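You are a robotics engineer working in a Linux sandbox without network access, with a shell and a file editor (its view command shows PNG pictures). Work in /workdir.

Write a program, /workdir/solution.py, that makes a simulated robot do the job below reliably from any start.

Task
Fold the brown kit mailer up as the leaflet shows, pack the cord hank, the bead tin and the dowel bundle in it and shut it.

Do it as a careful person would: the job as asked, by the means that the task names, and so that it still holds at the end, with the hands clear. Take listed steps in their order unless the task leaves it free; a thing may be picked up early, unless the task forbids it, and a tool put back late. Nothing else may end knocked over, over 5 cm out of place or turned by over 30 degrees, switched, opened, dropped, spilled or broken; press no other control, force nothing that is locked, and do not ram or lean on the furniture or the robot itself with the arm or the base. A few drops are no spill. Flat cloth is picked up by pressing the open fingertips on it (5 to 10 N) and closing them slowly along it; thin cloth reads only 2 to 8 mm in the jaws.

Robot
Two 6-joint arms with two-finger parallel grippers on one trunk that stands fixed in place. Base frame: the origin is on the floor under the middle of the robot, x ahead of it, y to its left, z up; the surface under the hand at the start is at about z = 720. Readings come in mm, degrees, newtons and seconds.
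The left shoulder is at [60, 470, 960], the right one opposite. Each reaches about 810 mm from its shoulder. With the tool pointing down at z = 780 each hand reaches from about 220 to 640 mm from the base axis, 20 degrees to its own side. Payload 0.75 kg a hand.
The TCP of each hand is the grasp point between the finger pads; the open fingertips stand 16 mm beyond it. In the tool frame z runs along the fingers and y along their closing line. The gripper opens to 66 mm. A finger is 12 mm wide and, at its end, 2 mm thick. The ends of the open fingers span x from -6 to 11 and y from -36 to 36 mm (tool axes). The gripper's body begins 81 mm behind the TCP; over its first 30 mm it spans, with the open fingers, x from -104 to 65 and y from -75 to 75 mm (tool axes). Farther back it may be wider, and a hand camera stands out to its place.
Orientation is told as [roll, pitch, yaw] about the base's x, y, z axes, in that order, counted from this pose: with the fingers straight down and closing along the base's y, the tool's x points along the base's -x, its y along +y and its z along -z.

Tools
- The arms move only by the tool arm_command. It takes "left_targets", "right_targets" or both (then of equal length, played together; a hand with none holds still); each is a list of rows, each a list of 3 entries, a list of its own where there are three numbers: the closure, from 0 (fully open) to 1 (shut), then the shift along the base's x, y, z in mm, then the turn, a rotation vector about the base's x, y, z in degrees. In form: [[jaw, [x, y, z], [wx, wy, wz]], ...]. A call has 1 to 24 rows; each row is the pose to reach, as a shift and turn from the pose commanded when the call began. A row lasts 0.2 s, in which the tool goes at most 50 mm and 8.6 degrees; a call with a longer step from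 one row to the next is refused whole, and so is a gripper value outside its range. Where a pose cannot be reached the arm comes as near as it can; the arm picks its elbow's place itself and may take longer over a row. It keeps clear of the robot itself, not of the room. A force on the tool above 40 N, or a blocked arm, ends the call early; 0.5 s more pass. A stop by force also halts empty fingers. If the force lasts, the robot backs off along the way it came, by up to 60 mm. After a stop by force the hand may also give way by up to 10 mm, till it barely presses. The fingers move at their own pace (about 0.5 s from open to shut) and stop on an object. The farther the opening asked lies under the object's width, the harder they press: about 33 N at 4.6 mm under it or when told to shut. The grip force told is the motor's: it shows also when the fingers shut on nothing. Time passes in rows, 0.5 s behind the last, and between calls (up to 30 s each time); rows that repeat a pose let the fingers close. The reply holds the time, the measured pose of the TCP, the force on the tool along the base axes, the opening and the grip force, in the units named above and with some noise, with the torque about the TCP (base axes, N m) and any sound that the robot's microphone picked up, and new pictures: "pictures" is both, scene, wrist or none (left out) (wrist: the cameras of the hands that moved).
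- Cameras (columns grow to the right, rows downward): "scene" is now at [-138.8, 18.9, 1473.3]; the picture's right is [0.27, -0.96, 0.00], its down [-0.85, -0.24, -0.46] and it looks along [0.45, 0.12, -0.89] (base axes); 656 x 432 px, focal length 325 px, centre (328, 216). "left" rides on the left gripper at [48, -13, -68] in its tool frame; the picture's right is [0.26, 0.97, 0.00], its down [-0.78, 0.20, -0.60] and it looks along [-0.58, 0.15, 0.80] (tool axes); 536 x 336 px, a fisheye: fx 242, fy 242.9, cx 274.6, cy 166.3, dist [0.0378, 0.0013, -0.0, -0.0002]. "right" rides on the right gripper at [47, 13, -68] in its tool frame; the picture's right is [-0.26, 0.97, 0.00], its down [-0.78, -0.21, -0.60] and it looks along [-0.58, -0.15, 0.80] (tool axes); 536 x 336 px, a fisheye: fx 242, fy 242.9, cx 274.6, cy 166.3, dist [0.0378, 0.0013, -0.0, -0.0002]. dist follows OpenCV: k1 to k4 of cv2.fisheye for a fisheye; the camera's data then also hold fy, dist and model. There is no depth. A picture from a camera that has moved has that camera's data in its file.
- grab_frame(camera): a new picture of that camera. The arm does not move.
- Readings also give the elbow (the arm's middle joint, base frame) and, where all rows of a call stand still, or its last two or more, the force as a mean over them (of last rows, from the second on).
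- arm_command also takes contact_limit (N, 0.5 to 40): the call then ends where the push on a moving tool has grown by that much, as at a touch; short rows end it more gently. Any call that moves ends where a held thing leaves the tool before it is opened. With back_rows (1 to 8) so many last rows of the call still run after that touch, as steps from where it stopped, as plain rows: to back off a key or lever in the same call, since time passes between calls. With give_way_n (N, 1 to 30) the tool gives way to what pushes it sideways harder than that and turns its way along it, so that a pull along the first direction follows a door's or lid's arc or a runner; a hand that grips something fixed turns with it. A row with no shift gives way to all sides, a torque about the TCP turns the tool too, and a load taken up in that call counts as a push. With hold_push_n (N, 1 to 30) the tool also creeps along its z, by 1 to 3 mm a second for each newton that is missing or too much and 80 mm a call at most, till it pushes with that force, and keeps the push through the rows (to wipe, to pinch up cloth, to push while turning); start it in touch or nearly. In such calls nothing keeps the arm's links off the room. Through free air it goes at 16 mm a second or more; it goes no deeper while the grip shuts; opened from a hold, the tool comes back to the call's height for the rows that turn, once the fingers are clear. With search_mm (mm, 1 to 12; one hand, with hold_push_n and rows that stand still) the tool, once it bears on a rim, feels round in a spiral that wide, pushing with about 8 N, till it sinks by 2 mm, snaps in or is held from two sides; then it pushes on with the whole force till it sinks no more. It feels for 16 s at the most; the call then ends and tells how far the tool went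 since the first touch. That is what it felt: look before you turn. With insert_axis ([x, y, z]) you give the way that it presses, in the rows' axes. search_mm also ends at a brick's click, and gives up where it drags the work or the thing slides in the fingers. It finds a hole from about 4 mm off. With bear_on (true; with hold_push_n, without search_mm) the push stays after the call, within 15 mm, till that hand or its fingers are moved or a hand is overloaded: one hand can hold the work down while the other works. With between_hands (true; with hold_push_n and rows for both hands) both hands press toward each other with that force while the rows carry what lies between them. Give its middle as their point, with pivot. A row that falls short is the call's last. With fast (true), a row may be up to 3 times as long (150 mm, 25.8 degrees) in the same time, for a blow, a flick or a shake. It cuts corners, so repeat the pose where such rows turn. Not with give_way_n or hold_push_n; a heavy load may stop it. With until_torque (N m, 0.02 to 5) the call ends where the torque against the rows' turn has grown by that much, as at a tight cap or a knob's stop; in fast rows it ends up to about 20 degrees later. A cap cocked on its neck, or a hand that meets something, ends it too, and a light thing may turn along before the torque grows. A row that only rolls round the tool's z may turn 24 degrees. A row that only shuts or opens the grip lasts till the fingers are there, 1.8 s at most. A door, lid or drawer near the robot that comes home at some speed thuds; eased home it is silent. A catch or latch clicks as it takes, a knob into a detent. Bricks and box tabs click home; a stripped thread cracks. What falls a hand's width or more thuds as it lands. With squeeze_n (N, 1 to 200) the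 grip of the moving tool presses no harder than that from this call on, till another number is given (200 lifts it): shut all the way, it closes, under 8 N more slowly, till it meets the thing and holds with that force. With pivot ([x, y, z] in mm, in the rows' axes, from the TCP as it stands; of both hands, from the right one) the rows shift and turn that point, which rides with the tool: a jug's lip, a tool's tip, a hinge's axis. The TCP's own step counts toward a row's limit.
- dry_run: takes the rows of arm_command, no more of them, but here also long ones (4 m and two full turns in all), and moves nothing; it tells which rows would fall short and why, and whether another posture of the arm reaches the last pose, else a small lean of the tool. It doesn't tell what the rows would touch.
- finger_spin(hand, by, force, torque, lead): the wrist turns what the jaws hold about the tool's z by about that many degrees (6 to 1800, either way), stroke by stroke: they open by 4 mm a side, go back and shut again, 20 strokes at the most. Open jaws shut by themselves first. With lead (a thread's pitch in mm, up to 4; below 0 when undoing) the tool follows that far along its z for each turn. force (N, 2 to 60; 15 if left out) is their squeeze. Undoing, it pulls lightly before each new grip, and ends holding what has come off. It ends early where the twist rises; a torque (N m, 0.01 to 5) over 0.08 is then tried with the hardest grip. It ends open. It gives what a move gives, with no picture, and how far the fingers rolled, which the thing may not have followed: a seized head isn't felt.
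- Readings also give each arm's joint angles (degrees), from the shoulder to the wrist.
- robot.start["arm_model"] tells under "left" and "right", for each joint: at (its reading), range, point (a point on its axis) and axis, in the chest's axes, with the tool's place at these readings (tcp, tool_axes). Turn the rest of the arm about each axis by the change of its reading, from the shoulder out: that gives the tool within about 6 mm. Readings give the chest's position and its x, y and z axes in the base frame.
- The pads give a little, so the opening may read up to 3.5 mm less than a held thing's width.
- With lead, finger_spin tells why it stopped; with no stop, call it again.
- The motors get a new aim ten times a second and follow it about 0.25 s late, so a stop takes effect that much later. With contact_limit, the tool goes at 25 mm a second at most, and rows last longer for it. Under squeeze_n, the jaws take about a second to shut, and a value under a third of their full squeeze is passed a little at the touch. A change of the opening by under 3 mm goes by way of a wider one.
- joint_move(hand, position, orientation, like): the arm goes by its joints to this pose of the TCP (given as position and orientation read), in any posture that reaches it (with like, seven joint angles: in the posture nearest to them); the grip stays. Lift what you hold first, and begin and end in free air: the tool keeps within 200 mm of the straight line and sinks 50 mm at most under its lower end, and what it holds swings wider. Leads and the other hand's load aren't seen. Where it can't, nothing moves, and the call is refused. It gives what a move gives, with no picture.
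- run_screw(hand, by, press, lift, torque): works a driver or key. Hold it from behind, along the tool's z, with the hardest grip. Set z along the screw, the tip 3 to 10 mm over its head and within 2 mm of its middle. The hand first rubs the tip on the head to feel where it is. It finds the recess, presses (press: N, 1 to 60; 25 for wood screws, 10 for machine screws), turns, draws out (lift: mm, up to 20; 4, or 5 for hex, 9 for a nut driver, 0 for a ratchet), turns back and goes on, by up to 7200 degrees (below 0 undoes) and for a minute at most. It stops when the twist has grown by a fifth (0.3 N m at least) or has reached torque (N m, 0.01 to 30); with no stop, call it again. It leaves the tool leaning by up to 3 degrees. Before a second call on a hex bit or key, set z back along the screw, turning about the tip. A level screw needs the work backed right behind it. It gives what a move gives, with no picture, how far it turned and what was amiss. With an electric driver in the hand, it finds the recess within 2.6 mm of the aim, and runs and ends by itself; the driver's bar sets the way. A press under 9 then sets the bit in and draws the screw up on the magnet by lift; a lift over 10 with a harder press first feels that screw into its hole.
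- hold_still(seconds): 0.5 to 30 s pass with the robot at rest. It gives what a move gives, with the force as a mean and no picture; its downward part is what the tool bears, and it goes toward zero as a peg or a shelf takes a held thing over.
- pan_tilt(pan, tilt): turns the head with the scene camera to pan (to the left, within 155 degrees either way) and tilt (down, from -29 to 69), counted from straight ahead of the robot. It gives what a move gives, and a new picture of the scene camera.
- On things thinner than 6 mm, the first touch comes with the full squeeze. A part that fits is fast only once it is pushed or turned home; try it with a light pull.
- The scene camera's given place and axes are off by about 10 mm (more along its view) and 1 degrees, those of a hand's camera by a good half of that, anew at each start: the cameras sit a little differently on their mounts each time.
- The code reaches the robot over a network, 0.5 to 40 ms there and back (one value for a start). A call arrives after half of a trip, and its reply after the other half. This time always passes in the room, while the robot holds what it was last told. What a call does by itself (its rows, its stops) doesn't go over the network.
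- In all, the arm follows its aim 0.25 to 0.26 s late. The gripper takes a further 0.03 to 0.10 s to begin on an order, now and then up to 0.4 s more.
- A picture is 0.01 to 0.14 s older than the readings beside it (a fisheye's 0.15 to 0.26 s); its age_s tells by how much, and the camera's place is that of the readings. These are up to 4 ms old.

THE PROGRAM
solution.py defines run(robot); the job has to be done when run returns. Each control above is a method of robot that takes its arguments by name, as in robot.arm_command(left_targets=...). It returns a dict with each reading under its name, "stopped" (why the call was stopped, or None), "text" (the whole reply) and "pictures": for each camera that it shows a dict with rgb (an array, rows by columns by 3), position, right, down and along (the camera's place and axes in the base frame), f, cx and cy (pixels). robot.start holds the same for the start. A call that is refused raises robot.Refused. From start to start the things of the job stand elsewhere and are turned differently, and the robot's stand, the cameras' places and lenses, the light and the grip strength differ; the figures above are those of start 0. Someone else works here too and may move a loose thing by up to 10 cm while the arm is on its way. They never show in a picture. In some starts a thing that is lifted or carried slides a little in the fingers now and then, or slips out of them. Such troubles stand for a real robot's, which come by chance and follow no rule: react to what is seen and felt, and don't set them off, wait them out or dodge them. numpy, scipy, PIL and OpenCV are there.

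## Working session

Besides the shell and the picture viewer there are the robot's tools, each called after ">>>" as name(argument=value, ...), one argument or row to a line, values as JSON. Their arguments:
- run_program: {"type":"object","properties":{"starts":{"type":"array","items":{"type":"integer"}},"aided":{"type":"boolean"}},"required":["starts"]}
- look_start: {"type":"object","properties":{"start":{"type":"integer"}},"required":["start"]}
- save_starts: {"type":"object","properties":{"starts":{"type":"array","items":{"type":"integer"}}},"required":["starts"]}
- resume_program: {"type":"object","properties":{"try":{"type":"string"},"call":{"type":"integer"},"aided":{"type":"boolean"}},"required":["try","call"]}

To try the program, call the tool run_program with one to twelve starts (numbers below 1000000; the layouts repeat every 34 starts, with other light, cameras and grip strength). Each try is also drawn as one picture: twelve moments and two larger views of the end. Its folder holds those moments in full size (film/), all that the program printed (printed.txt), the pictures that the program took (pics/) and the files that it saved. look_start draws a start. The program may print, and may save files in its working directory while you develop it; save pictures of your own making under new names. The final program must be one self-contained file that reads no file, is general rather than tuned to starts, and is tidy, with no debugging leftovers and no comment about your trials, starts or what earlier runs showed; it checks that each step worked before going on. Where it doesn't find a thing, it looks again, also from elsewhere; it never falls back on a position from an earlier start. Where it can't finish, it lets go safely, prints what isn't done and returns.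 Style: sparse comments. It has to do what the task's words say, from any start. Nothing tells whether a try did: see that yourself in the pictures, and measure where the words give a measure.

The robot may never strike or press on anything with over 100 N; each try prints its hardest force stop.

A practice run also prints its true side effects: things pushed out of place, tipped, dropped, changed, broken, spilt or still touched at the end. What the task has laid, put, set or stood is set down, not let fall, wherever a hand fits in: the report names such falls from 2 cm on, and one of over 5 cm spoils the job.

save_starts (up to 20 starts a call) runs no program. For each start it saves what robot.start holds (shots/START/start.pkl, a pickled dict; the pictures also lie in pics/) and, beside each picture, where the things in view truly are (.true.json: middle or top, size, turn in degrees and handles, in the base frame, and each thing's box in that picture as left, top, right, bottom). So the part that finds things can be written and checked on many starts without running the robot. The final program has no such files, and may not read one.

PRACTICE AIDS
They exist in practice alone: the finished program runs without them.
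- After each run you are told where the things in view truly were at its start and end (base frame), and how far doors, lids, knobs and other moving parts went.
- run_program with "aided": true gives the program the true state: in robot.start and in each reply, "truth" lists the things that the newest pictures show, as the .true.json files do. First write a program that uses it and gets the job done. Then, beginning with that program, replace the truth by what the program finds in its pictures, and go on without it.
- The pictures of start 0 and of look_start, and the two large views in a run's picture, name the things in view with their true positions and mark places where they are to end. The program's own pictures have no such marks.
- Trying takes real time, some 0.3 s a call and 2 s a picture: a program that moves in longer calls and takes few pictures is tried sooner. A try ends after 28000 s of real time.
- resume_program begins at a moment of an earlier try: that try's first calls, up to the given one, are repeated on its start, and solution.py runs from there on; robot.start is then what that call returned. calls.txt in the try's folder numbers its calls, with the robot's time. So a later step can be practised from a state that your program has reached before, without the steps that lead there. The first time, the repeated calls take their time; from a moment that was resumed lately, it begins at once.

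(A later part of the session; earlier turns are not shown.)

>>> run_program(
  starts=[1,2,3,5,6,8,10,12],
  aided=true,
)

```text
start 1: the program ran to its end; ended at 88 s after 39 calls; force stops 0; side effects: none; picture: runs/080_start1/film.png
truly, at the start (base frame, mm): brown kit mailer middle [379.0, -1.0, 721.0], turned -58.0 degrees; cord hank middle [491.0, 312.0, 730.0], turned -153.0 degrees; brown kit mailer inside top [382.0, 1.0, 723.0], turned -58.0 degrees; bead tin middle [321.0, 296.0, 730.0], turned -82.0 degrees; dowel bundle middle [547.0, -303.0, 728.0], turned 34.0 degrees; brown kit mailer left back ear middle [388.0, 139.0, 721.0], turned to 0.0 degrees (shut 90.0, open 0.0); brown kit mailer left inner wall middle [280.0, 157.0, 721.0], turned to 0.0 degrees (shut 90.0, open 0.0); brown kit mailer left wall top middle [297.0, 130.0, 721.0], turned to 0.0 degrees (shut 90.0, open 0.0); brown kit mailer front wall middle [309.0, -45.0, 721.0], turned to 0.0 degrees (shut 90.0, open 0.0); brown kit mailer left lid wing middle [464.0, 174.0, 721.0], turned to 0.0 degrees (shut 90.0, open 0.0); brown kit mailer left outer wall middle [314.0, 103.0, 721.0], turned to -0.0 degrees (shut 90.0, open 0.0); brown kit mailer right front ear middle [370.0, -140.0, 721.0], turned to -0.0 degrees (shut 90.0, open 0.0); brown kit mailer left front ear middle [249.0, 52.0, 721.0], turned to -0.0 degrees (shut 90.0, open 0.0); brown kit mailer back wall middle [449.0, 43.0, 721.0], turned to -0.0 degrees (shut 90.0, open 0.0); brown kit mailer right outer wall middle [444.0, -105.0, 721.0], turned to -0.0 degrees (shut 90.0, open 0.0); brown kit mailer lid middle [518.0, 87.0, 721.0], turned to -0.0 degrees (shut 90.0, open 0.0)
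truly, at the end (base frame, mm): brown kit mailer middle [355.0, -5.0, 722.0], turned -83.0 degrees; cord hank middle [491.0, 312.0, 730.0], turned -153.0 degrees; brown kit mailer inside top [359.0, -4.0, 723.0], turned -83.0 degrees; bead tin middle [321.0, 296.0, 730.0], turned -82.0 degrees; dowel bundle middle [547.0, -303.0, 728.0], turned 34.0 degrees; brown kit mailer right front ear middle [287.0, -127.0, 722.0], turned to 0.0 degrees (shut 90.0, open 0.0); brown kit mailer left front ear middle [261.0, 99.0, 722.0], turned to 0.0 degrees (shut 90.0, open 0.0); brown kit mailer left wall top middle [337.0, 149.0, 722.0], turned to -0.3 degrees (shut 90.0, open 0.0); brown kit mailer left inner wall middle [334.0, 181.0, 722.0], turned to 0.3 degrees (shut 90.0, open 0.0); brown kit mailer left outer wall middle [341.0, 117.0, 722.0], turned to 0.0 degrees (shut 90.0, open 0.0); brown kit mailer right wall top middle [373.0, -158.0, 722.0], turned to -0.1 degrees (shut 90.0, open 0.0); brown kit mailer right outer wall middle [369.0, -126.0, 722.0], turned to 0.0 degrees (shut 90.0, open 0.0); brown kit mailer right inner wall middle [377.0, -190.0, 722.0], turned to 0.1 degrees (shut 90.0, open 0.0); brown kit mailer front wall middle [273.0, -14.0, 722.0], turned to 0.1 degrees (shut 90.0, open 0.0); brown kit mailer left back ear middle [423.0, 118.0, 722.0], turned to 0.0 degrees (shut 90.0, open 0.0); brown kit mailer right back ear middle [449.0, -108.0, 722.0], turned to 0.0 degrees (shut 90.0, open 0.0)
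truly, parts that move: brown kit mailer left back ear turns from 90 (shut) to 0 (open) degrees: 0 at the start, 0 to 0 on the way, 0 at the end; brown kit mailer left inner wall turns from 90 (shut) to 0 (open) degrees: 0 at the start, 0 to 0.4 on the way, 0.3 at the end; brown kit mailer left wall top turns from 90 (shut) to 0 (open) degrees: 0 at the start, -0.3 to 0 on the way, -0.3 at the end; brown kit mailer front wall turns from 90 (shut) to 0 (open) degrees: 0 at the start, 0 to 0.1 on the way, 0.1 at the end; brown kit mailer left lid wing turns from 90 (shut) to 0 (open) degrees: 0 at the start, 0 to 0 on the way, 0 at the end; brown kit mailer left outer wall turns from 90 (shut) to 0 (open) degrees: -0 at the start, -0 to -0 on the way, 0 at the end; brown kit mailer right front ear turns from 90 (shut) to 0 (open) degrees: -0 at the start, -0 to -0 on the way, 0 at the end; brown kit mailer left front ear turns from 90 (shut) to 0 (open) degrees: -0 at the start, -0 to -0 on the way, 0 at the end

start 2: the program ran to its end; ended at 122 s after 64 calls; force stops 0; side effects: none; picture: runs/080_start2/film.png
truly, at the start (base frame, mm): brown kit mailer middle [353.0, -34.0, 721.0], turned -76.0 degrees; cord hank middle [417.0, 266.0, 730.0], turned -65.0 degrees; brown kit mailer inside top [356.0, -33.0, 723.0], turned -76.0 degrees; bead tin middle [543.0, 184.0, 730.0], turned -7.0 degrees; dowel bundle middle [525.0, -220.0, 728.0], turned 12.0 degrees; brown kit mailer front wall middle [272.0, -54.0, 721.0], turned to 0.0 degrees (shut 90.0, open 0.0); brown kit mailer right outer wall middle [382.0, -153.0, 721.0], turned to -0.0 degrees (shut 90.0, open 0.0); brown kit mailer right front ear middle [301.0, -164.0,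 721.0], turned to -0.0 degrees (shut 90.0, open 0.0); brown kit mailer right wall top middle [390.0, -185.0, 721.0], turned to 0.0 degrees (shut 90.0, open 0.0); brown kit mailer back wall middle [433.0, -14.0, 721.0], turned to -0.0 degrees (shut 90.0, open 0.0); brown kit mailer right back ear middle [459.0, -125.0, 721.0], turned to 0.0 degrees (shut 90.0, open 0.0); brown kit mailer right inner wall middle [398.0, -215.0, 721.0], turned to 0.0 degrees (shut 90.0, open 0.0); brown kit mailer left front ear middle [246.0, 56.0, 721.0], turned to -0.0 degrees (shut 90.0, open 0.0); brown kit mailer left outer wall middle [323.0, 84.0, 721.0], turned to -0.0 degrees (shut 90.0, open 0.0); brown kit mailer left back ear middle [404.0, 96.0, 721.0], turned to 0.0 degrees (shut 90.0, open 0.0); brown kit mailer lid middle [512.0, 5.0, 721.0], turned to -0.0 degrees (shut 90.0, open 0.0)
truly, at the end (base frame, mm): brown kit mailer middle [345.0, -37.0, 722.0], turned -88.0 degrees; cord hank middle [413.0, 273.0, 730.0], turned 0.0 degrees; brown kit mailer inside top [349.0, -37.0, 723.0], turned -88.0 degrees; bead tin middle [543.0, 184.0, 730.0], turned -7.0 degrees; dowel bundle middle [549.0, -319.0, 728.0], turned 44.0 degrees; brown kit mailer left front ear middle [260.0, 74.0, 722.0], turned to 0.0 degrees (shut 90.0, open 0.0); brown kit mailer right front ear middle [267.0, -153.0, 722.0], turned to 0.0 degrees (shut 90.0, open 0.0); brown kit mailer left wall top middle [341.0, 118.0, 722.0], turned to -0.2 degrees (shut 90.0, open 0.0); brown kit mailer left outer wall middle [342.0, 86.0, 722.0], turned to 0.0 degrees (shut 90.0, open 0.0); brown kit mailer left inner wall middle [340.0, 150.0, 721.0], turned to 0.1 degrees (shut 90.0, open 0.0); brown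 kit mailer right wall top middle [350.0, -191.0, 722.0], turned to -0.1 degrees (shut 90.0, open 0.0); brown kit mailer right outer wall middle [349.0, -159.0, 722.0], turned to 0.0 degrees (shut 90.0, open 0.0); brown kit mailer right inner wall middle [351.0, -223.0, 722.0], turned to 0.1 degrees (shut 90.0, open 0.0); brown kit mailer front wall middle [263.0, -39.0, 722.0], turned to 0.0 degrees (shut 90.0, open 0.0); brown kit mailer left back ear middle [424.0, 79.0, 722.0], turned to 0.0 degrees (shut 90.0, open 0.0); brown kit mailer right back ear middle [431.0, -148.0, 722.0], turned to 0.0 degrees (shut 90.0, open 0.0)
truly, parts that move: brown kit mailer front wall turns from 90 (shut) to 0 (open) degrees: 0 at the start, 0 to 0 on the way, 0 at the end; brown kit mailer right outer wall turns from 90 (shut) to 0 (open) degrees: -0 at the start, -0 to -0 on the way, 0 at the end; brown kit mailer right front ear turns from 90 (shut) to 0 (open) degrees: -0 at the start, -0 to -0 on the way, 0 at the end; brown kit mailer right wall top turns from 90 (shut) to 0 (open) degrees: 0 at the start, -0.3 to 0 on the way, -0.1 at the end; brown kit mailer back wall turns from 90 (shut) to 0 (open) degrees: -0 at the start, -0 to -0 on the way, -0 at the end; brown kit mailer right back ear turns from 90 (shut) to 0 (open) degrees: 0 at the start, 0 to 0 on the way, 0 at the end; brown kit mailer right inner wall turns from 90 (shut) to 0 (open) degrees: 0 at the start, 0 to 0.4 on the way, 0.1 at the end; brown kit mailer left front ear turns from 90 (shut) to 0 (open) degrees: -0 at the start, -0 to -0 on the way, 0 at the end

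start 3: the program ran to its end; ended at 133 s after 70 calls; force stops 1, the hardest at 40 N; side effects: none; picture: runs/080_start3/film.png
truly, at the start (base frame, mm): brown kit mailer middle [308.0, 97.0, 721.0], turned -78.0 degrees; cord hank middle [514.0, 314.0, 730.0], turned -18.0 degrees; brown kit mailer inside top [312.0, 98.0, 723.0], turned -78.0 degrees; bead tin middle [319.0, 347.0, 730.0], turned 48.0 degrees; dowel bundle middle [378.0, -204.0, 728.0], turned -136.0 degrees; brown kit mailer right front ear middle [252.0, -31.0, 721.0], turned to -0.0 degrees (shut 90.0, open 0.0); brown kit mailer right outer wall middle [333.0, -23.0, 721.0], turned to -0.0 degrees (shut 90.0, open 0.0); brown kit mailer right wall top middle [340.0, -55.0, 721.0], turned to 0.0 degrees (shut 90.0, open 0.0); brown kit mailer right inner wall middle [347.0, -86.0, 721.0], turned to 0.0 degrees (shut 90.0, open 0.0); brown kit mailer front wall middle [227.0, 80.0, 721.0], turned to 0.0 degrees (shut 90.0, open 0.0); brown kit mailer right back ear middle [412.0, 2.0, 721.0], turned to 0.0 degrees (shut 90.0, open 0.0); brown kit mailer left lid wing middle [449.0, 232.0, 721.0], turned to 0.0 degrees (shut 90.0, open 0.0); green cord peg middle [492.0, 468.0, 730.0], turned -90.0 degrees; yellow cord peg middle [327.0, 417.0, 730.0], turned -90.0 degrees; brown kit mailer back wall middle [390.0, 114.0, 721.0], turned to -0.0 degrees (shut 90.0, open 0.0); brown kit mailer left back ear middle [365.0, 225.0, 721.0], turned to 0.0 degrees (shut 90.0, open 0.0)
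truly, at the end (base frame, mm): brown kit mailer middle [317.0, 27.0, 721.0], turned -86.0 degrees; cord hank middle [514.0, 314.0, 730.0], turned -18.0 degrees; brown kit mailer inside top [321.0, 28.0, 723.0], turned -86.0 degrees; bead tin middle [319.0, 347.0, 730.0], turned 48.0 degrees; dowel bundle middle [380.0, -281.0, 728.0], turned 179.0 degrees; brown kit mailer right front ear middle [244.0, -92.0, 722.0], turned to 0.0 degrees (shut 90.0, open 0.0); brown kit mailer left front ear middle [228.0, 135.0, 722.0], turned to 0.2 degrees (shut 90.0, open 0.0); brown kit mailer left wall top middle [306.0, 182.0, 722.0], turned to -0.5 degrees (shut 90.0, open 0.0); brown kit mailer left inner wall middle [304.0, 214.0, 722.0], turned to 0.5 degrees (shut 90.0, open 0.0); brown kit mailer left outer wall middle [308.0, 150.0, 722.0], turned to 0.4 degrees (shut 90.0, open 0.0); brown kit mailer right wall top middle [328.0, -127.0, 722.0], turned to -0.2 degrees (shut 90.0, open 0.0); brown kit mailer right outer wall middle [326.0, -95.0, 722.0], turned to 0.1 degrees (shut 90.0, open 0.0); brown kit mailer right inner wall middle [331.0, -159.0, 722.0], turned to 0.2 degrees (shut 90.0, open 0.0); brown kit mailer front wall middle [235.0, 22.0, 722.0], turned to 0.2 degrees (shut 90.0, open 0.0); brown kit mailer left back ear middle [391.0, 147.0, 722.0], turned to 0.2 degrees (shut 90.0, open 0.0); brown kit mailer right back ear middle [407.0, -80.0, 722.0], turned to 0.0 degrees (shut 90.0, open 0.0)
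truly, parts that move: brown kit mailer right front ear turns from 90 (shut) to 0 (open) degrees: -0 at the start, -0 to -0 on the way, 0 at the end; brown kit mailer right outer wall turns from 90 (shut) to 0 (open) degrees: -0 at the start, -0 to 0.1 on the way, 0.1 at the end; brown kit mailer right wall top turns from 90 (shut) to 0 (open) degrees: 0 at the start, -0.3 to 0 on the way, -0.2 at the end; brown kit mailer right inner wall turns from 90 (shut) to 0 (open) degrees: 0 at the start, 0 to 0.4 on the way, 0.2 at the end; brown kit mailer front wall turns from 90 (shut) to 0 (open) degrees: 0 at the start, 0 to 0.2 on the way, 0.2 at the end; brown kit mailer right back ear turns from 90 (shut) to 0 (open) degrees: 0 at the start, 0 to 0 on the way, 0 at the end; brown kit mailer left lid wing turns from 90 (shut) to 0 (open) degrees: 0 at the start, 0 to 0.2 on the way, 0.2 at the end; brown kit mailer back wall turns from 90 (shut) to 0 (open) degrees: -0 at the start, -0 to -0 on the way, 0 at the end

start 5: the program ran to its end; ended at 195 s after 96 calls; force stops 0; side effects: none; picture: runs/080_start5/film.png
truly, at the start (base frame, mm): brown kit mailer middle [306.0, 39.0, 721.0], turned -92.0 degrees; cord hank middle [303.0, 325.0, 730.0], turned 0.0 degrees; brown kit mailer inside top [310.0, 39.0, 723.0], turned -92.0 degrees; bead tin middle [531.0, 259.0, 730.0], turned -143.0 degrees; dowel bundle middle [461.0, -281.0, 728.0], turned -86.0 degrees; brown kit mailer left inner wall middle [314.0, 226.0, 721.0], turned to 0.0 degrees (shut 90.0, open 0.0); brown kit mailer left wall top middle [312.0, 194.0, 721.0], turned to 0.0 degrees (shut 90.0, open 0.0); brown kit mailer left outer wall middle [311.0, 161.0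, 721.0], turned to -0.0 degrees (shut 90.0, open 0.0); brown kit mailer left back ear middle [392.0, 149.0, 721.0], turned to 0.0 degrees (shut 90.0, open 0.0); brown kit mailer left front ear middle [229.0, 156.0, 721.0], turned to -0.0 degrees (shut 90.0, open 0.0); brown kit mailer right outer wall middle [301.0, -83.0, 721.0], turned to -0.0 degrees (shut 90.0, open 0.0); brown kit mailer right wall top middle [299.0, -116.0, 721.0], turned to 0.0 degrees (shut 90.0, open 0.0); brown kit mailer right front ear middle [219.0, -71.0, 721.0], turned to -0.0 degrees (shut 90.0, open 0.0); brown kit mailer left lid wing middle [475.0, 135.0, 721.0], turned to 0.0 degrees (shut 90.0, open 0.0); brown kit mailer right inner wall middle [298.0, -147.0, 721.0], turned to 0.0 degrees (shut 90.0, open 0.0); yellow cord peg middle [377.0, 417.0, 730.0], turned -90.0 degrees
truly, at the end (base frame, mm): brown kit mailer middle [315.0, 38.0, 721.0], turned -86.0 degrees; cord hank middle [303.0, 325.0, 730.0], turned 0.0 degrees; brown kit mailer inside top [319.0, 39.0, 723.0], turned -86.0 degrees; bead tin middle [531.0, 259.0, 730.0], turned -143.0 degrees; dowel bundle middle [461.0, -277.0, 728.0], turned 1.0 degrees; brown kit mailer right front ear middle [243.0, -81.0, 722.0], turned to 0.0 degrees (shut 90.0, open 0.0); brown kit mailer left front ear middle [225.0, 145.0, 722.0], turned to 0.0 degrees (shut 90.0, open 0.0); brown kit mailer left wall top middle [304.0, 193.0, 722.0], turned to -0.3 degrees (shut 90.0, open 0.0); brown kit mailer left inner wall middle [301.0, 224.0, 722.0], turned to 0.3 degrees (shut 90.0, open 0.0); brown kit mailer left outer wall middle [306.0, 160.0, 722.0], turned to 0.2 degrees (shut 90.0, open 0.0); brown kit mailer right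 wall top middle [327.0, -116.0, 722.0], turned to -0.4 degrees (shut 90.0, open 0.0); brown kit mailer right outer wall middle [325.0, -84.0, 722.0], turned to 0.6 degrees (shut 90.0, open 0.0); brown kit mailer right inner wall middle [330.0, -148.0, 722.0], turned to 0.3 degrees (shut 90.0, open 0.0); brown kit mailer left back ear middle [383.0, 157.0, 738.0], turned to 0.1 degrees (shut 90.0, open 0.0); brown kit mailer right back ear middle [400.0, -69.0, 738.0], turned to 0.0 degrees (shut 90.0, open 0.0); brown kit mailer front wall middle [233.0, 32.0, 722.0], turned to 0.1 degrees (shut 90.0, open 0.0)
truly, parts that move: brown kit mailer left inner wall turns from 90 (shut) to 0 (open) degrees: 0 at the start, 0 to 0.3 on the way, 0.3 at the end; brown kit mailer left wall top turns from 90 (shut) to 0 (open) degrees: 0 at the start, -0.3 to 0 on the way, -0.3 at the end; brown kit mailer left outer wall turns from 90 (shut) to 0 (open) degrees: -0 at the start, -0 to 0.3 on the way, 0.2 at the end; brown kit mailer left back ear turns from 90 (shut) to 0 (open) degrees: 0 at the start, 0 to 0.1 on the way, 0.1 at the end; brown kit mailer left front ear turns from 90 (shut) to 0 (open) degrees: -0 at the start, -0 to -0 on the way, 0 at the end; brown kit mailer right outer wall turns from 90 (shut) to 0 (open) degrees: -0 at the start, -0 to 0.9 on the way, 0.6 at the end; brown kit mailer right wall top turns from 90 (shut) to 0 (open) degrees: 0 at the start, -0.4 to 0 on the way, -0.4 at the end; brown kit mailer right front ear turns from 90 (shut) to 0 (open) degrees: -0 at the start, -0 to -0 on the way, 0 at the end

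start 6: the program ran to its end; ended at 175 s after 86 calls; force stops 1, the hardest at 40 N; side effects: none; picture: runs/080_start6/film.png
truly, at the start (base frame, mm): brown kit mailer middle [314.0, -36.0, 721.0], turned -109.0 degrees; cord hank middle [506.0, 164.0, 730.0], turned 173.0 degrees; brown kit mailer inside top [318.0, -38.0, 723.0], turned -109.0 degrees; bead tin middle [449.0, 292.0, 730.0], turned 12.0 degrees; dowel bundle middle [495.0, -322.0, 728.0], turned 64.0 degrees; brown kit mailer right back ear middle [353.0, -171.0, 721.0], turned to 0.0 degrees (shut 90.0, open 0.0); brown kit mailer right lid wing middle [435.0, -189.0, 721.0], turned to 0.0 degrees (shut 90.0, open 0.0); brown kit mailer left wall top middle [365.0, 110.0, 721.0], turned to 0.0 degrees (shut 90.0, open 0.0); brown kit mailer left outer wall middle [355.0, 79.0, 721.0], turned to -0.0 degrees (shut 90.0, open 0.0); brown kit mailer left front ear middle [275.0, 98.0, 721.0], turned to -0.0 degrees (shut 90.0, open 0.0); brown kit mailer left inner wall middle [376.0, 140.0, 721.0], turned to 0.0 degrees (shut 90.0, open 0.0); brown kit mailer right outer wall middle [273.0, -152.0, 721.0], turned to -0.0 degrees (shut 90.0, open 0.0); brown kit mailer right wall top middle [262.0, -182.0, 721.0], turned to 0.0 degrees (shut 90.0, open 0.0); brown kit mailer back wall middle [392.0, -64.0, 721.0], turned to -0.0 degrees (shut 90.0, open 0.0); brown kit mailer right inner wall middle [252.0, -212.0, 721.0], turned to 0.0 degrees (shut 90.0, open 0.0); brown kit mailer lid middle [469.0, -91.0, 721.0], turned to -0.0 degrees (shut 90.0, open 0.0)
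truly, at the end (base frame, mm): brown kit mailer middle [327.0, -22.0, 721.0], turned -89.0 degrees; cord hank middle [527.0, 272.0, 730.0], turned 91.0 degrees; brown kit mailer inside top [331.0, -22.0, 723.0], turned -89.0 degrees; bead tin middle [449.0, 292.0, 730.0], turned 12.0 degrees; dowel bundle middle [489.0, -324.0, 728.0], turned 0.0 degrees; brown kit mailer right front ear middle [247.0, -137.0, 722.0], turned to 0.2 degrees (shut 90.0, open 0.0); brown kit mailer left front ear middle [243.0, 91.0, 722.0], turned to 0.0 degrees (shut 90.0, open 0.0); brown kit mailer left wall top middle [324.0, 133.0, 722.0], turned to -0.1 degrees (shut 90.0, open 0.0); brown kit mailer left inner wall middle [324.0, 165.0, 723.0], turned to 0.1 degrees (shut 90.0, open 0.0); brown kit mailer left outer wall middle [325.0, 101.0, 722.0], turned to 0.7 degrees (shut 90.0, open 0.0); brown kit mailer right wall top middle [329.0, -177.0, 722.0], turned to -0.3 degrees (shut 90.0, open 0.0); brown kit mailer right outer wall middle [329.0, -144.0, 722.0], turned to 0.4 degrees (shut 90.0, open 0.0); brown kit mailer right inner wall middle [329.0, -208.0, 722.0], turned to 0.3 degrees (shut 90.0, open 0.0); brown kit mailer front wall middle [244.0, -23.0, 722.0], turned to 0.2 degrees (shut 90.0, open 0.0); brown kit mailer left back ear middle [407.0, 93.0, 722.0], turned to 0.3 degrees (shut 90.0, open 0.0); brown kit mailer right back ear middle [410.0, -134.0, 722.0], turned to 0.0 degrees (shut 90.0, open 0.0)
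truly, parts that move: brown kit mailer right back ear turns from 90 (shut) to 0 (open) degrees: 0 at the start, 0 to 0 on the way, 0 at the end; brown kit mailer right lid wing turns from 90 (shut) to 0 (open) degrees: 0 at the start, 0 to 19.9 on the way, 6.2 at the end; brown kit mailer left wall top turns from 90 (shut) to 0 (open) degrees: 0 at the start, -0.4 to 0 on the way, -0.1 at the end; brown kit mailer left outer wall turns from 90 (shut) to 0 (open) degrees: -0 at the start, -0 to 0.7 on the way, 0.7 at the end; brown kit mailer left front ear turns from 90 (shut) to 0 (open) degrees: -0 at the start, -0 to -0 on the way, 0 at the end; brown kit mailer left inner wall turns from 90 (shut) to 0 (open) degrees: 0 at the start, 0 to 0.5 on the way, 0.1 at the end; brown kit mailer right outer wall turns from 90 (shut) to 0 (open) degrees: -0 at the start, -0 to 0.4 on the way, 0.4 at the end; brown kit mailer right wall top turns from 90 (shut) to 0 (open) degrees: 0 at the start, -0.4 to 0 on the way, -0.3 at the end

start 8: the program ran to its end; ended at 150 s after 83 calls; force stops 0; side effects: none; picture: runs/080_start8/film.png
truly, at the start (base frame, mm): brown kit mailer middle [310.0, -10.0, 721.0], turned -99.0 degrees; cord hank middle [454.0, 370.0, 730.0], turned -153.0 degrees; brown kit mailer inside top [314.0, -11.0, 723.0], turned -99.0 degrees; bead tin middle [410.0, 267.0, 730.0], turned 68.0 degrees; dowel bundle middle [435.0, -277.0, 728.0], turned 140.0 degrees; brown kit mailer right outer wall middle [292.0, -132.0, 721.0], turned to -0.0 degrees (shut 90.0, open 0.0); brown kit mailer right front ear middle [212.0, -111.0, 721.0], turned to -0.0 degrees (shut 90.0, open 0.0); brown kit mailer front wall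 middle [228.0, 2.0, 721.0], turned to 0.0 degrees (shut 90.0, open 0.0); brown kit mailer right wall top middle [287.0, -164.0, 721.0], turned to 0.0 degrees (shut 90.0, open 0.0); brown kit mailer right back ear middle [374.0, -135.0, 721.0], turned to 0.0 degrees (shut 90.0, open 0.0); brown kit mailer back wall middle [392.0, -23.0, 721.0], turned to -0.0 degrees (shut 90.0, open 0.0); brown kit mailer right inner wall middle [282.0, -195.0, 721.0], turned to 0.0 degrees (shut 90.0, open 0.0); brown kit mailer left outer wall middle [328.0, 111.0, 721.0], turned to -0.0 degrees (shut 90.0, open 0.0); brown kit mailer left front ear middle [246.0, 114.0, 721.0], turned to -0.0 degrees (shut 90.0, open 0.0); brown kit mailer right lid wing middle [458.0, -137.0, 721.0], turned to 0.0 degrees (shut 90.0, open 0.0); brown kit mailer lid middle [472.0, -35.0, 721.0], turned to -0.0 degrees (shut 90.0, open 0.0)
truly, at the end (base frame, mm): brown kit mailer middle [318.0, -7.0, 721.0], turned -85.0 degrees; cord hank middle [454.0, 370.0, 730.0], turned -153.0 degrees; brown kit mailer inside top [322.0, -6.0, 723.0], turned -85.0 degrees; bead tin middle [397.0, 294.0, 730.0], turned 67.0 degrees; dowel bundle middle [434.0, -305.0, 728.0], turned -180.0 degrees; brown kit mailer right front ear middle [246.0, -126.0, 722.0], turned to 0.0 degrees (shut 90.0, open 0.0); brown kit mailer left front ear middle [228.0, 100.0, 722.0], turned to 0.0 degrees (shut 90.0, open 0.0); brown kit mailer left wall top middle [306.0, 148.0, 722.0], turned to -0.2 degrees (shut 90.0, open 0.0); brown kit mailer left inner wall middle [304.0, 179.0, 722.0], turned to 0.2 degrees (shut 90.0, open 0.0); brown kit mailer left outer wall middle [309.0, 115.0, 722.0], turned to 0.1 degrees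 (shut 90.0, open 0.0); brown kit mailer right wall top middle [331.0, -161.0, 722.0], turned to -0.5 degrees (shut 90.0, open 0.0); brown kit mailer right outer wall middle [328.0, -129.0, 722.0], turned to 0.3 degrees (shut 90.0, open 0.0); brown kit mailer right inner wall middle [333.0, -193.0, 722.0], turned to 0.5 degrees (shut 90.0, open 0.0); brown kit mailer front wall middle [236.0, -13.0, 722.0], turned to 0.0 degrees (shut 90.0, open 0.0); brown kit mailer left back ear middle [391.0, 113.0, 722.0], turned to 0.1 degrees (shut 90.0, open 0.0); brown kit mailer right back ear middle [409.0, -114.0, 722.0], turned to 0.0 degrees (shut 90.0, open 0.0)
truly, parts that move: brown kit mailer right outer wall turns from 90 (shut) to 0 (open) degrees: -0 at the start, -0 to 0.4 on the way, 0.3 at the end; brown kit mailer right front ear turns from 90 (shut) to 0 (open) degrees: -0 at the start, -0 to -0 on the way, 0 at the end; brown kit mailer front wall turns from 90 (shut) to 0 (open) degrees: 0 at the start, 0 to 0 on the way, 0 at the end; brown kit mailer right wall top turns from 90 (shut) to 0 (open) degrees: 0 at the start, -0.5 to 0 on the way, -0.5 at the end; brown kit mailer right back ear turns from 90 (shut) to 0 (open) degrees: 0 at the start, 0 to 0 on the way, 0 at the end; brown kit mailer back wall turns from 90 (shut) to 0 (open) degrees: -0 at the start, -0 to 0.1 on the way, 0 at the end; brown kit mailer right inner wall turns from 90 (shut) to 0 (open) degrees: 0 at the start, 0 to 0.6 on the way, 0.5 at the end; brown kit mailer left outer wall turns from 90 (shut) to 0 (open) degrees: -0 at the start, -0 to 0.1 on the way, 0.1 at the end

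start 10: the program ran to its end; ended at 165 s after 87 calls; force stops 0; side effects: none; picture: runs/080_start10/film.png
truly, at the start (base frame, mm): brown kit mailer middle [303.0, 36.0, 721.0], turned -102.0 degrees; cord hank middle [494.0, 154.0, 730.0], turned 1.0 degrees; brown kit mailer inside top [307.0, 35.0, 723.0], turned -102.0 degrees; bead tin middle [533.0, 232.0, 730.0], turned 42.0 degrees; dowel bundle middle [499.0, -254.0, 728.0], turned -25.0 degrees; brown kit mailer left wall top middle [335.0, 188.0, 721.0], turned to 0.0 degrees (shut 90.0, open 0.0); brown kit mailer left inner wall middle [342.0, 219.0, 721.0], turned to 0.0 degrees (shut 90.0, open 0.0); brown kit mailer left outer wall middle [329.0, 156.0, 721.0], turned to -0.0 degrees (shut 90.0, open 0.0); brown kit mailer left back ear middle [407.0, 130.0, 721.0], turned to 0.0 degrees (shut 90.0, open 0.0); brown kit mailer right back ear middle [359.0, -92.0, 721.0], turned to 0.0 degrees (shut 90.0, open 0.0); brown kit mailer right lid wing middle [443.0, -99.0, 721.0], turned to 0.0 degrees (shut 90.0, open 0.0); brown kit mailer left front ear middle [247.0, 164.0, 721.0], turned to -0.0 degrees (shut 90.0, open 0.0); brown kit mailer left lid wing middle [486.0, 103.0, 721.0], turned to 0.0 degrees (shut 90.0, open 0.0); brown kit mailer right inner wall middle [264.0, -146.0, 721.0], turned to 0.0 degrees (shut 90.0, open 0.0); brown kit mailer right wall top middle [271.0, -115.0, 721.0], turned to 0.0 degrees (shut 90.0, open 0.0); brown kit mailer right outer wall middle [277.0, -84.0, 721.0], turned to -0.0 degrees (shut 90.0, open 0.0)
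truly, at the end (base frame, mm): brown kit mailer middle [311.0, 29.0, 721.0], turned -91.0 degrees; cord hank middle [492.0, 329.0, 730.0], turned -2.0 degrees; brown kit mailer inside top [315.0, 28.0, 723.0], turned -91.0 degrees; bead tin middle [533.0, 232.0, 730.0], turned 42.0 degrees; dowel bundle middle [513.0, -267.0, 728.0], turned 44.0 degrees; brown kit mailer left front ear middle [231.0, 143.0, 722.0], turned to 0.0 degrees (shut 90.0, open 0.0); brown kit mailer right front ear middle [227.0, -84.0, 722.0], turned to 0.0 degrees (shut 90.0, open 0.0); brown kit mailer left wall top middle [313.0, 183.0, 722.0], turned to -0.5 degrees (shut 90.0, open 0.0); brown kit mailer left outer wall middle [312.0, 151.0, 722.0], turned to 0.1 degrees (shut 90.0, open 0.0); brown kit mailer left inner wall middle [313.0, 215.0, 722.0], turned to 0.5 degrees (shut 90.0, open 0.0); brown kit mailer right wall top middle [308.0, -126.0, 722.0], turned to 0.8 degrees (shut 90.0, open 0.0); brown kit mailer right outer wall middle [309.0, -94.0, 722.0], turned to 0.0 degrees (shut 90.0, open 0.0); brown kit mailer right inner wall middle [308.0, -158.0, 722.0], turned to -0.0 degrees (shut 90.0, open 0.0); brown kit mailer left back ear middle [389.0, 141.0, 737.0], turned to 0.1 degrees (shut 90.0, open 0.0); brown kit mailer right back ear middle [386.0, -86.0, 737.0], turned to 0.1 degrees (shut 90.0, open 0.0); brown kit mailer front wall middle [228.0, 30.0, 722.0], turned to 0.1 degrees (shut 90.0, open 0.0)
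truly, parts that move: brown kit mailer left wall top turns from 90 (shut) to 0 (open) degrees: 0 at the start, -0.5 to 0 on the way, -0.5 at the end; brown kit mailer left inner wall turns from 90 (shut) to 0 (open) degrees: 0 at the start, 0 to 0.6 on the way, 0.5 at the end; brown kit mailer left outer wall turns from 90 (shut) to 0 (open) degrees: -0 at the start, -0 to 0.1 on the way, 0.1 at the end; brown kit mailer left back ear turns from 90 (shut) to 0 (open) degrees: 0 at the start, 0 to 0.1 on the way, 0.1 at the end; brown kit mailer right back ear turns from 90 (shut) to 0 (open) degrees: 0 at the start, 0 to 0.1 on the way, 0.1 at the end; brown kit mailer right lid wing turns from 90 (shut) to 0 (open) degrees: 0 at the start, 0 to 19.9 on the way, 9.9 at the end; brown kit mailer left front ear turns from 90 (shut) to 0 (open) degrees: -0 at the start, -0 to -0 on the way, 0 at the end; brown kit mailer left lid wing turns from 90 (shut) to 0 (open) degrees: 0 at the start, 0 to 0.2 on the way, 0.2 at the end

start 12: the program ran to its end; ended at 134 s after 71 calls; force stops 0; side effects: none; picture: runs/080_start12/film.png
truly, at the start (base frame, mm): brown kit mailer middle [351.0, 23.0, 721.0], turned -99.0 degrees; cord hank middle [561.0, 195.0, 730.0], turned 16.0 degrees; brown kit mailer inside top [355.0, 23.0, 723.0], turned -99.0 degrees; bead tin middle [461.0, 411.0, 730.0], turned 26.0 degrees; dowel bundle middle [554.0, -204.0, 728.0], turned -41.0 degrees; brown kit mailer right back ear middle [413.0, -102.0, 721.0], turned to 0.0 degrees (shut 90.0, open 0.0); brown kit mailer right outer wall middle [331.0, -98.0, 721.0], turned to -0.0 degrees (shut 90.0, open 0.0); brown kit mailer right wall top middle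 [325.0, -130.0, 721.0], turned to 0.0 degrees (shut 90.0, open 0.0); brown kit mailer right lid wing middle [497.0, -106.0, 721.0], turned to 0.0 degrees (shut 90.0, open 0.0); brown kit mailer back wall middle [433.0, 10.0, 721.0], turned to -0.0 degrees (shut 90.0, open 0.0); brown kit mailer right inner wall middle [320.0, -161.0, 721.0], turned to 0.0 degrees (shut 90.0, open 0.0); brown kit mailer lid middle [513.0, -4.0, 721.0], turned to -0.0 degrees (shut 90.0, open 0.0); brown kit mailer right front ear middle [252.0, -76.0, 721.0], turned to -0.0 degrees (shut 90.0, open 0.0); brown kit mailer front wall middle [269.0, 37.0, 721.0], turned to 0.0 degrees (shut 90.0, open 0.0); brown kit mailer tuck flap middle [590.0, -16.0, 721.0], turned to -0.0 degrees (shut 90.0, open 0.0); brown kit mailer left back ear middle [450.0, 122.0, 721.0], turned to 0.0 degrees (shut 90.0, open 0.0)
truly, at the end (base frame, mm): brown kit mailer middle [354.0, 20.0, 721.0], turned -91.0 degrees; cord hank middle [561.0, 195.0, 730.0], turned 16.0 degrees; brown kit mailer inside top [358.0, 20.0, 723.0], turned -91.0 degrees; bead tin middle [461.0, 411.0, 730.0], turned 26.0 degrees; dowel bundle middle [516.0, -282.0, 728.0], turned 0.0 degrees; brown kit mailer right front ear middle [271.0, -93.0, 722.0], turned to 0.0 degrees (shut 90.0, open 0.0); brown kit mailer left front ear middle [274.0, 134.0, 722.0], turned to 0.0 degrees (shut 90.0, open 0.0); brown kit mailer left wall top middle [356.0, 175.0, 722.0], turned to -0.1 degrees (shut 90.0, open 0.0); brown kit mailer right wall top middle [352.0, -135.0, 722.0], turned to -0.4 degrees (shut 90.0, open 0.0); brown kit mailer left outer wall middle [356.0, 142.0, 722.0], turned to 0.0 degrees (shut 90.0, open 0.0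); brown kit mailer left inner wall middle [356.0, 206.0, 722.0], turned to 0.2 degrees (shut 90.0, open 0.0); brown kit mailer right outer wall middle [352.0, -103.0, 722.0], turned to 0.1 degrees (shut 90.0, open 0.0); brown kit mailer right inner wall middle [351.0, -167.0, 722.0], turned to 0.5 degrees (shut 90.0, open 0.0); brown kit mailer left back ear middle [432.0, 132.0, 737.0], turned to 0.1 degrees (shut 90.0, open 0.0); brown kit mailer right back ear middle [429.0, -95.0, 737.0], turned to 0.0 degrees (shut 90.0, open 0.0); brown kit mailer front wall middle [271.0, 21.0, 722.0], turned to 0.1 degrees (shut 90.0, open 0.0)
truly, parts that move: brown kit mailer right back ear turns from 90 (shut) to 0 (open) degrees: 0 at the start, 0 to 0 on the way, 0 at the end; brown kit mailer right outer wall turns from 90 (shut) to 0 (open) degrees: -0 at the start, -0 to 0.1 on the way, 0.1 at the end; brown kit mailer right wall top turns from 90 (shut) to 0 (open) degrees: 0 at the start, -0.5 to 0 on the way, -0.4 at the end; brown kit mailer right lid wing turns from 90 (shut) to 0 (open) degrees: 0 at the start, 0 to 22.2 on the way, 9.6 at the end; brown kit mailer back wall turns from 90 (shut) to 0 (open) degrees: -0 at the start, -0.1 to 73.4 on the way, 34.2 at the end; brown kit mailer right inner wall turns from 90 (shut) to 0 (open) degrees: 0 at the start, 0 to 0.6 on the way, 0.5 at the end; brown kit mailer lid turns from 90 (shut) to 0 (open) degrees: -0 at the start, -0 to 8.5 on the way, 7.9 at the end; brown kit mailer right front ear turns from 90 (shut) to 0 (open) degrees: -0 at the start, -0 to -0 on the way, 0 at the end
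```

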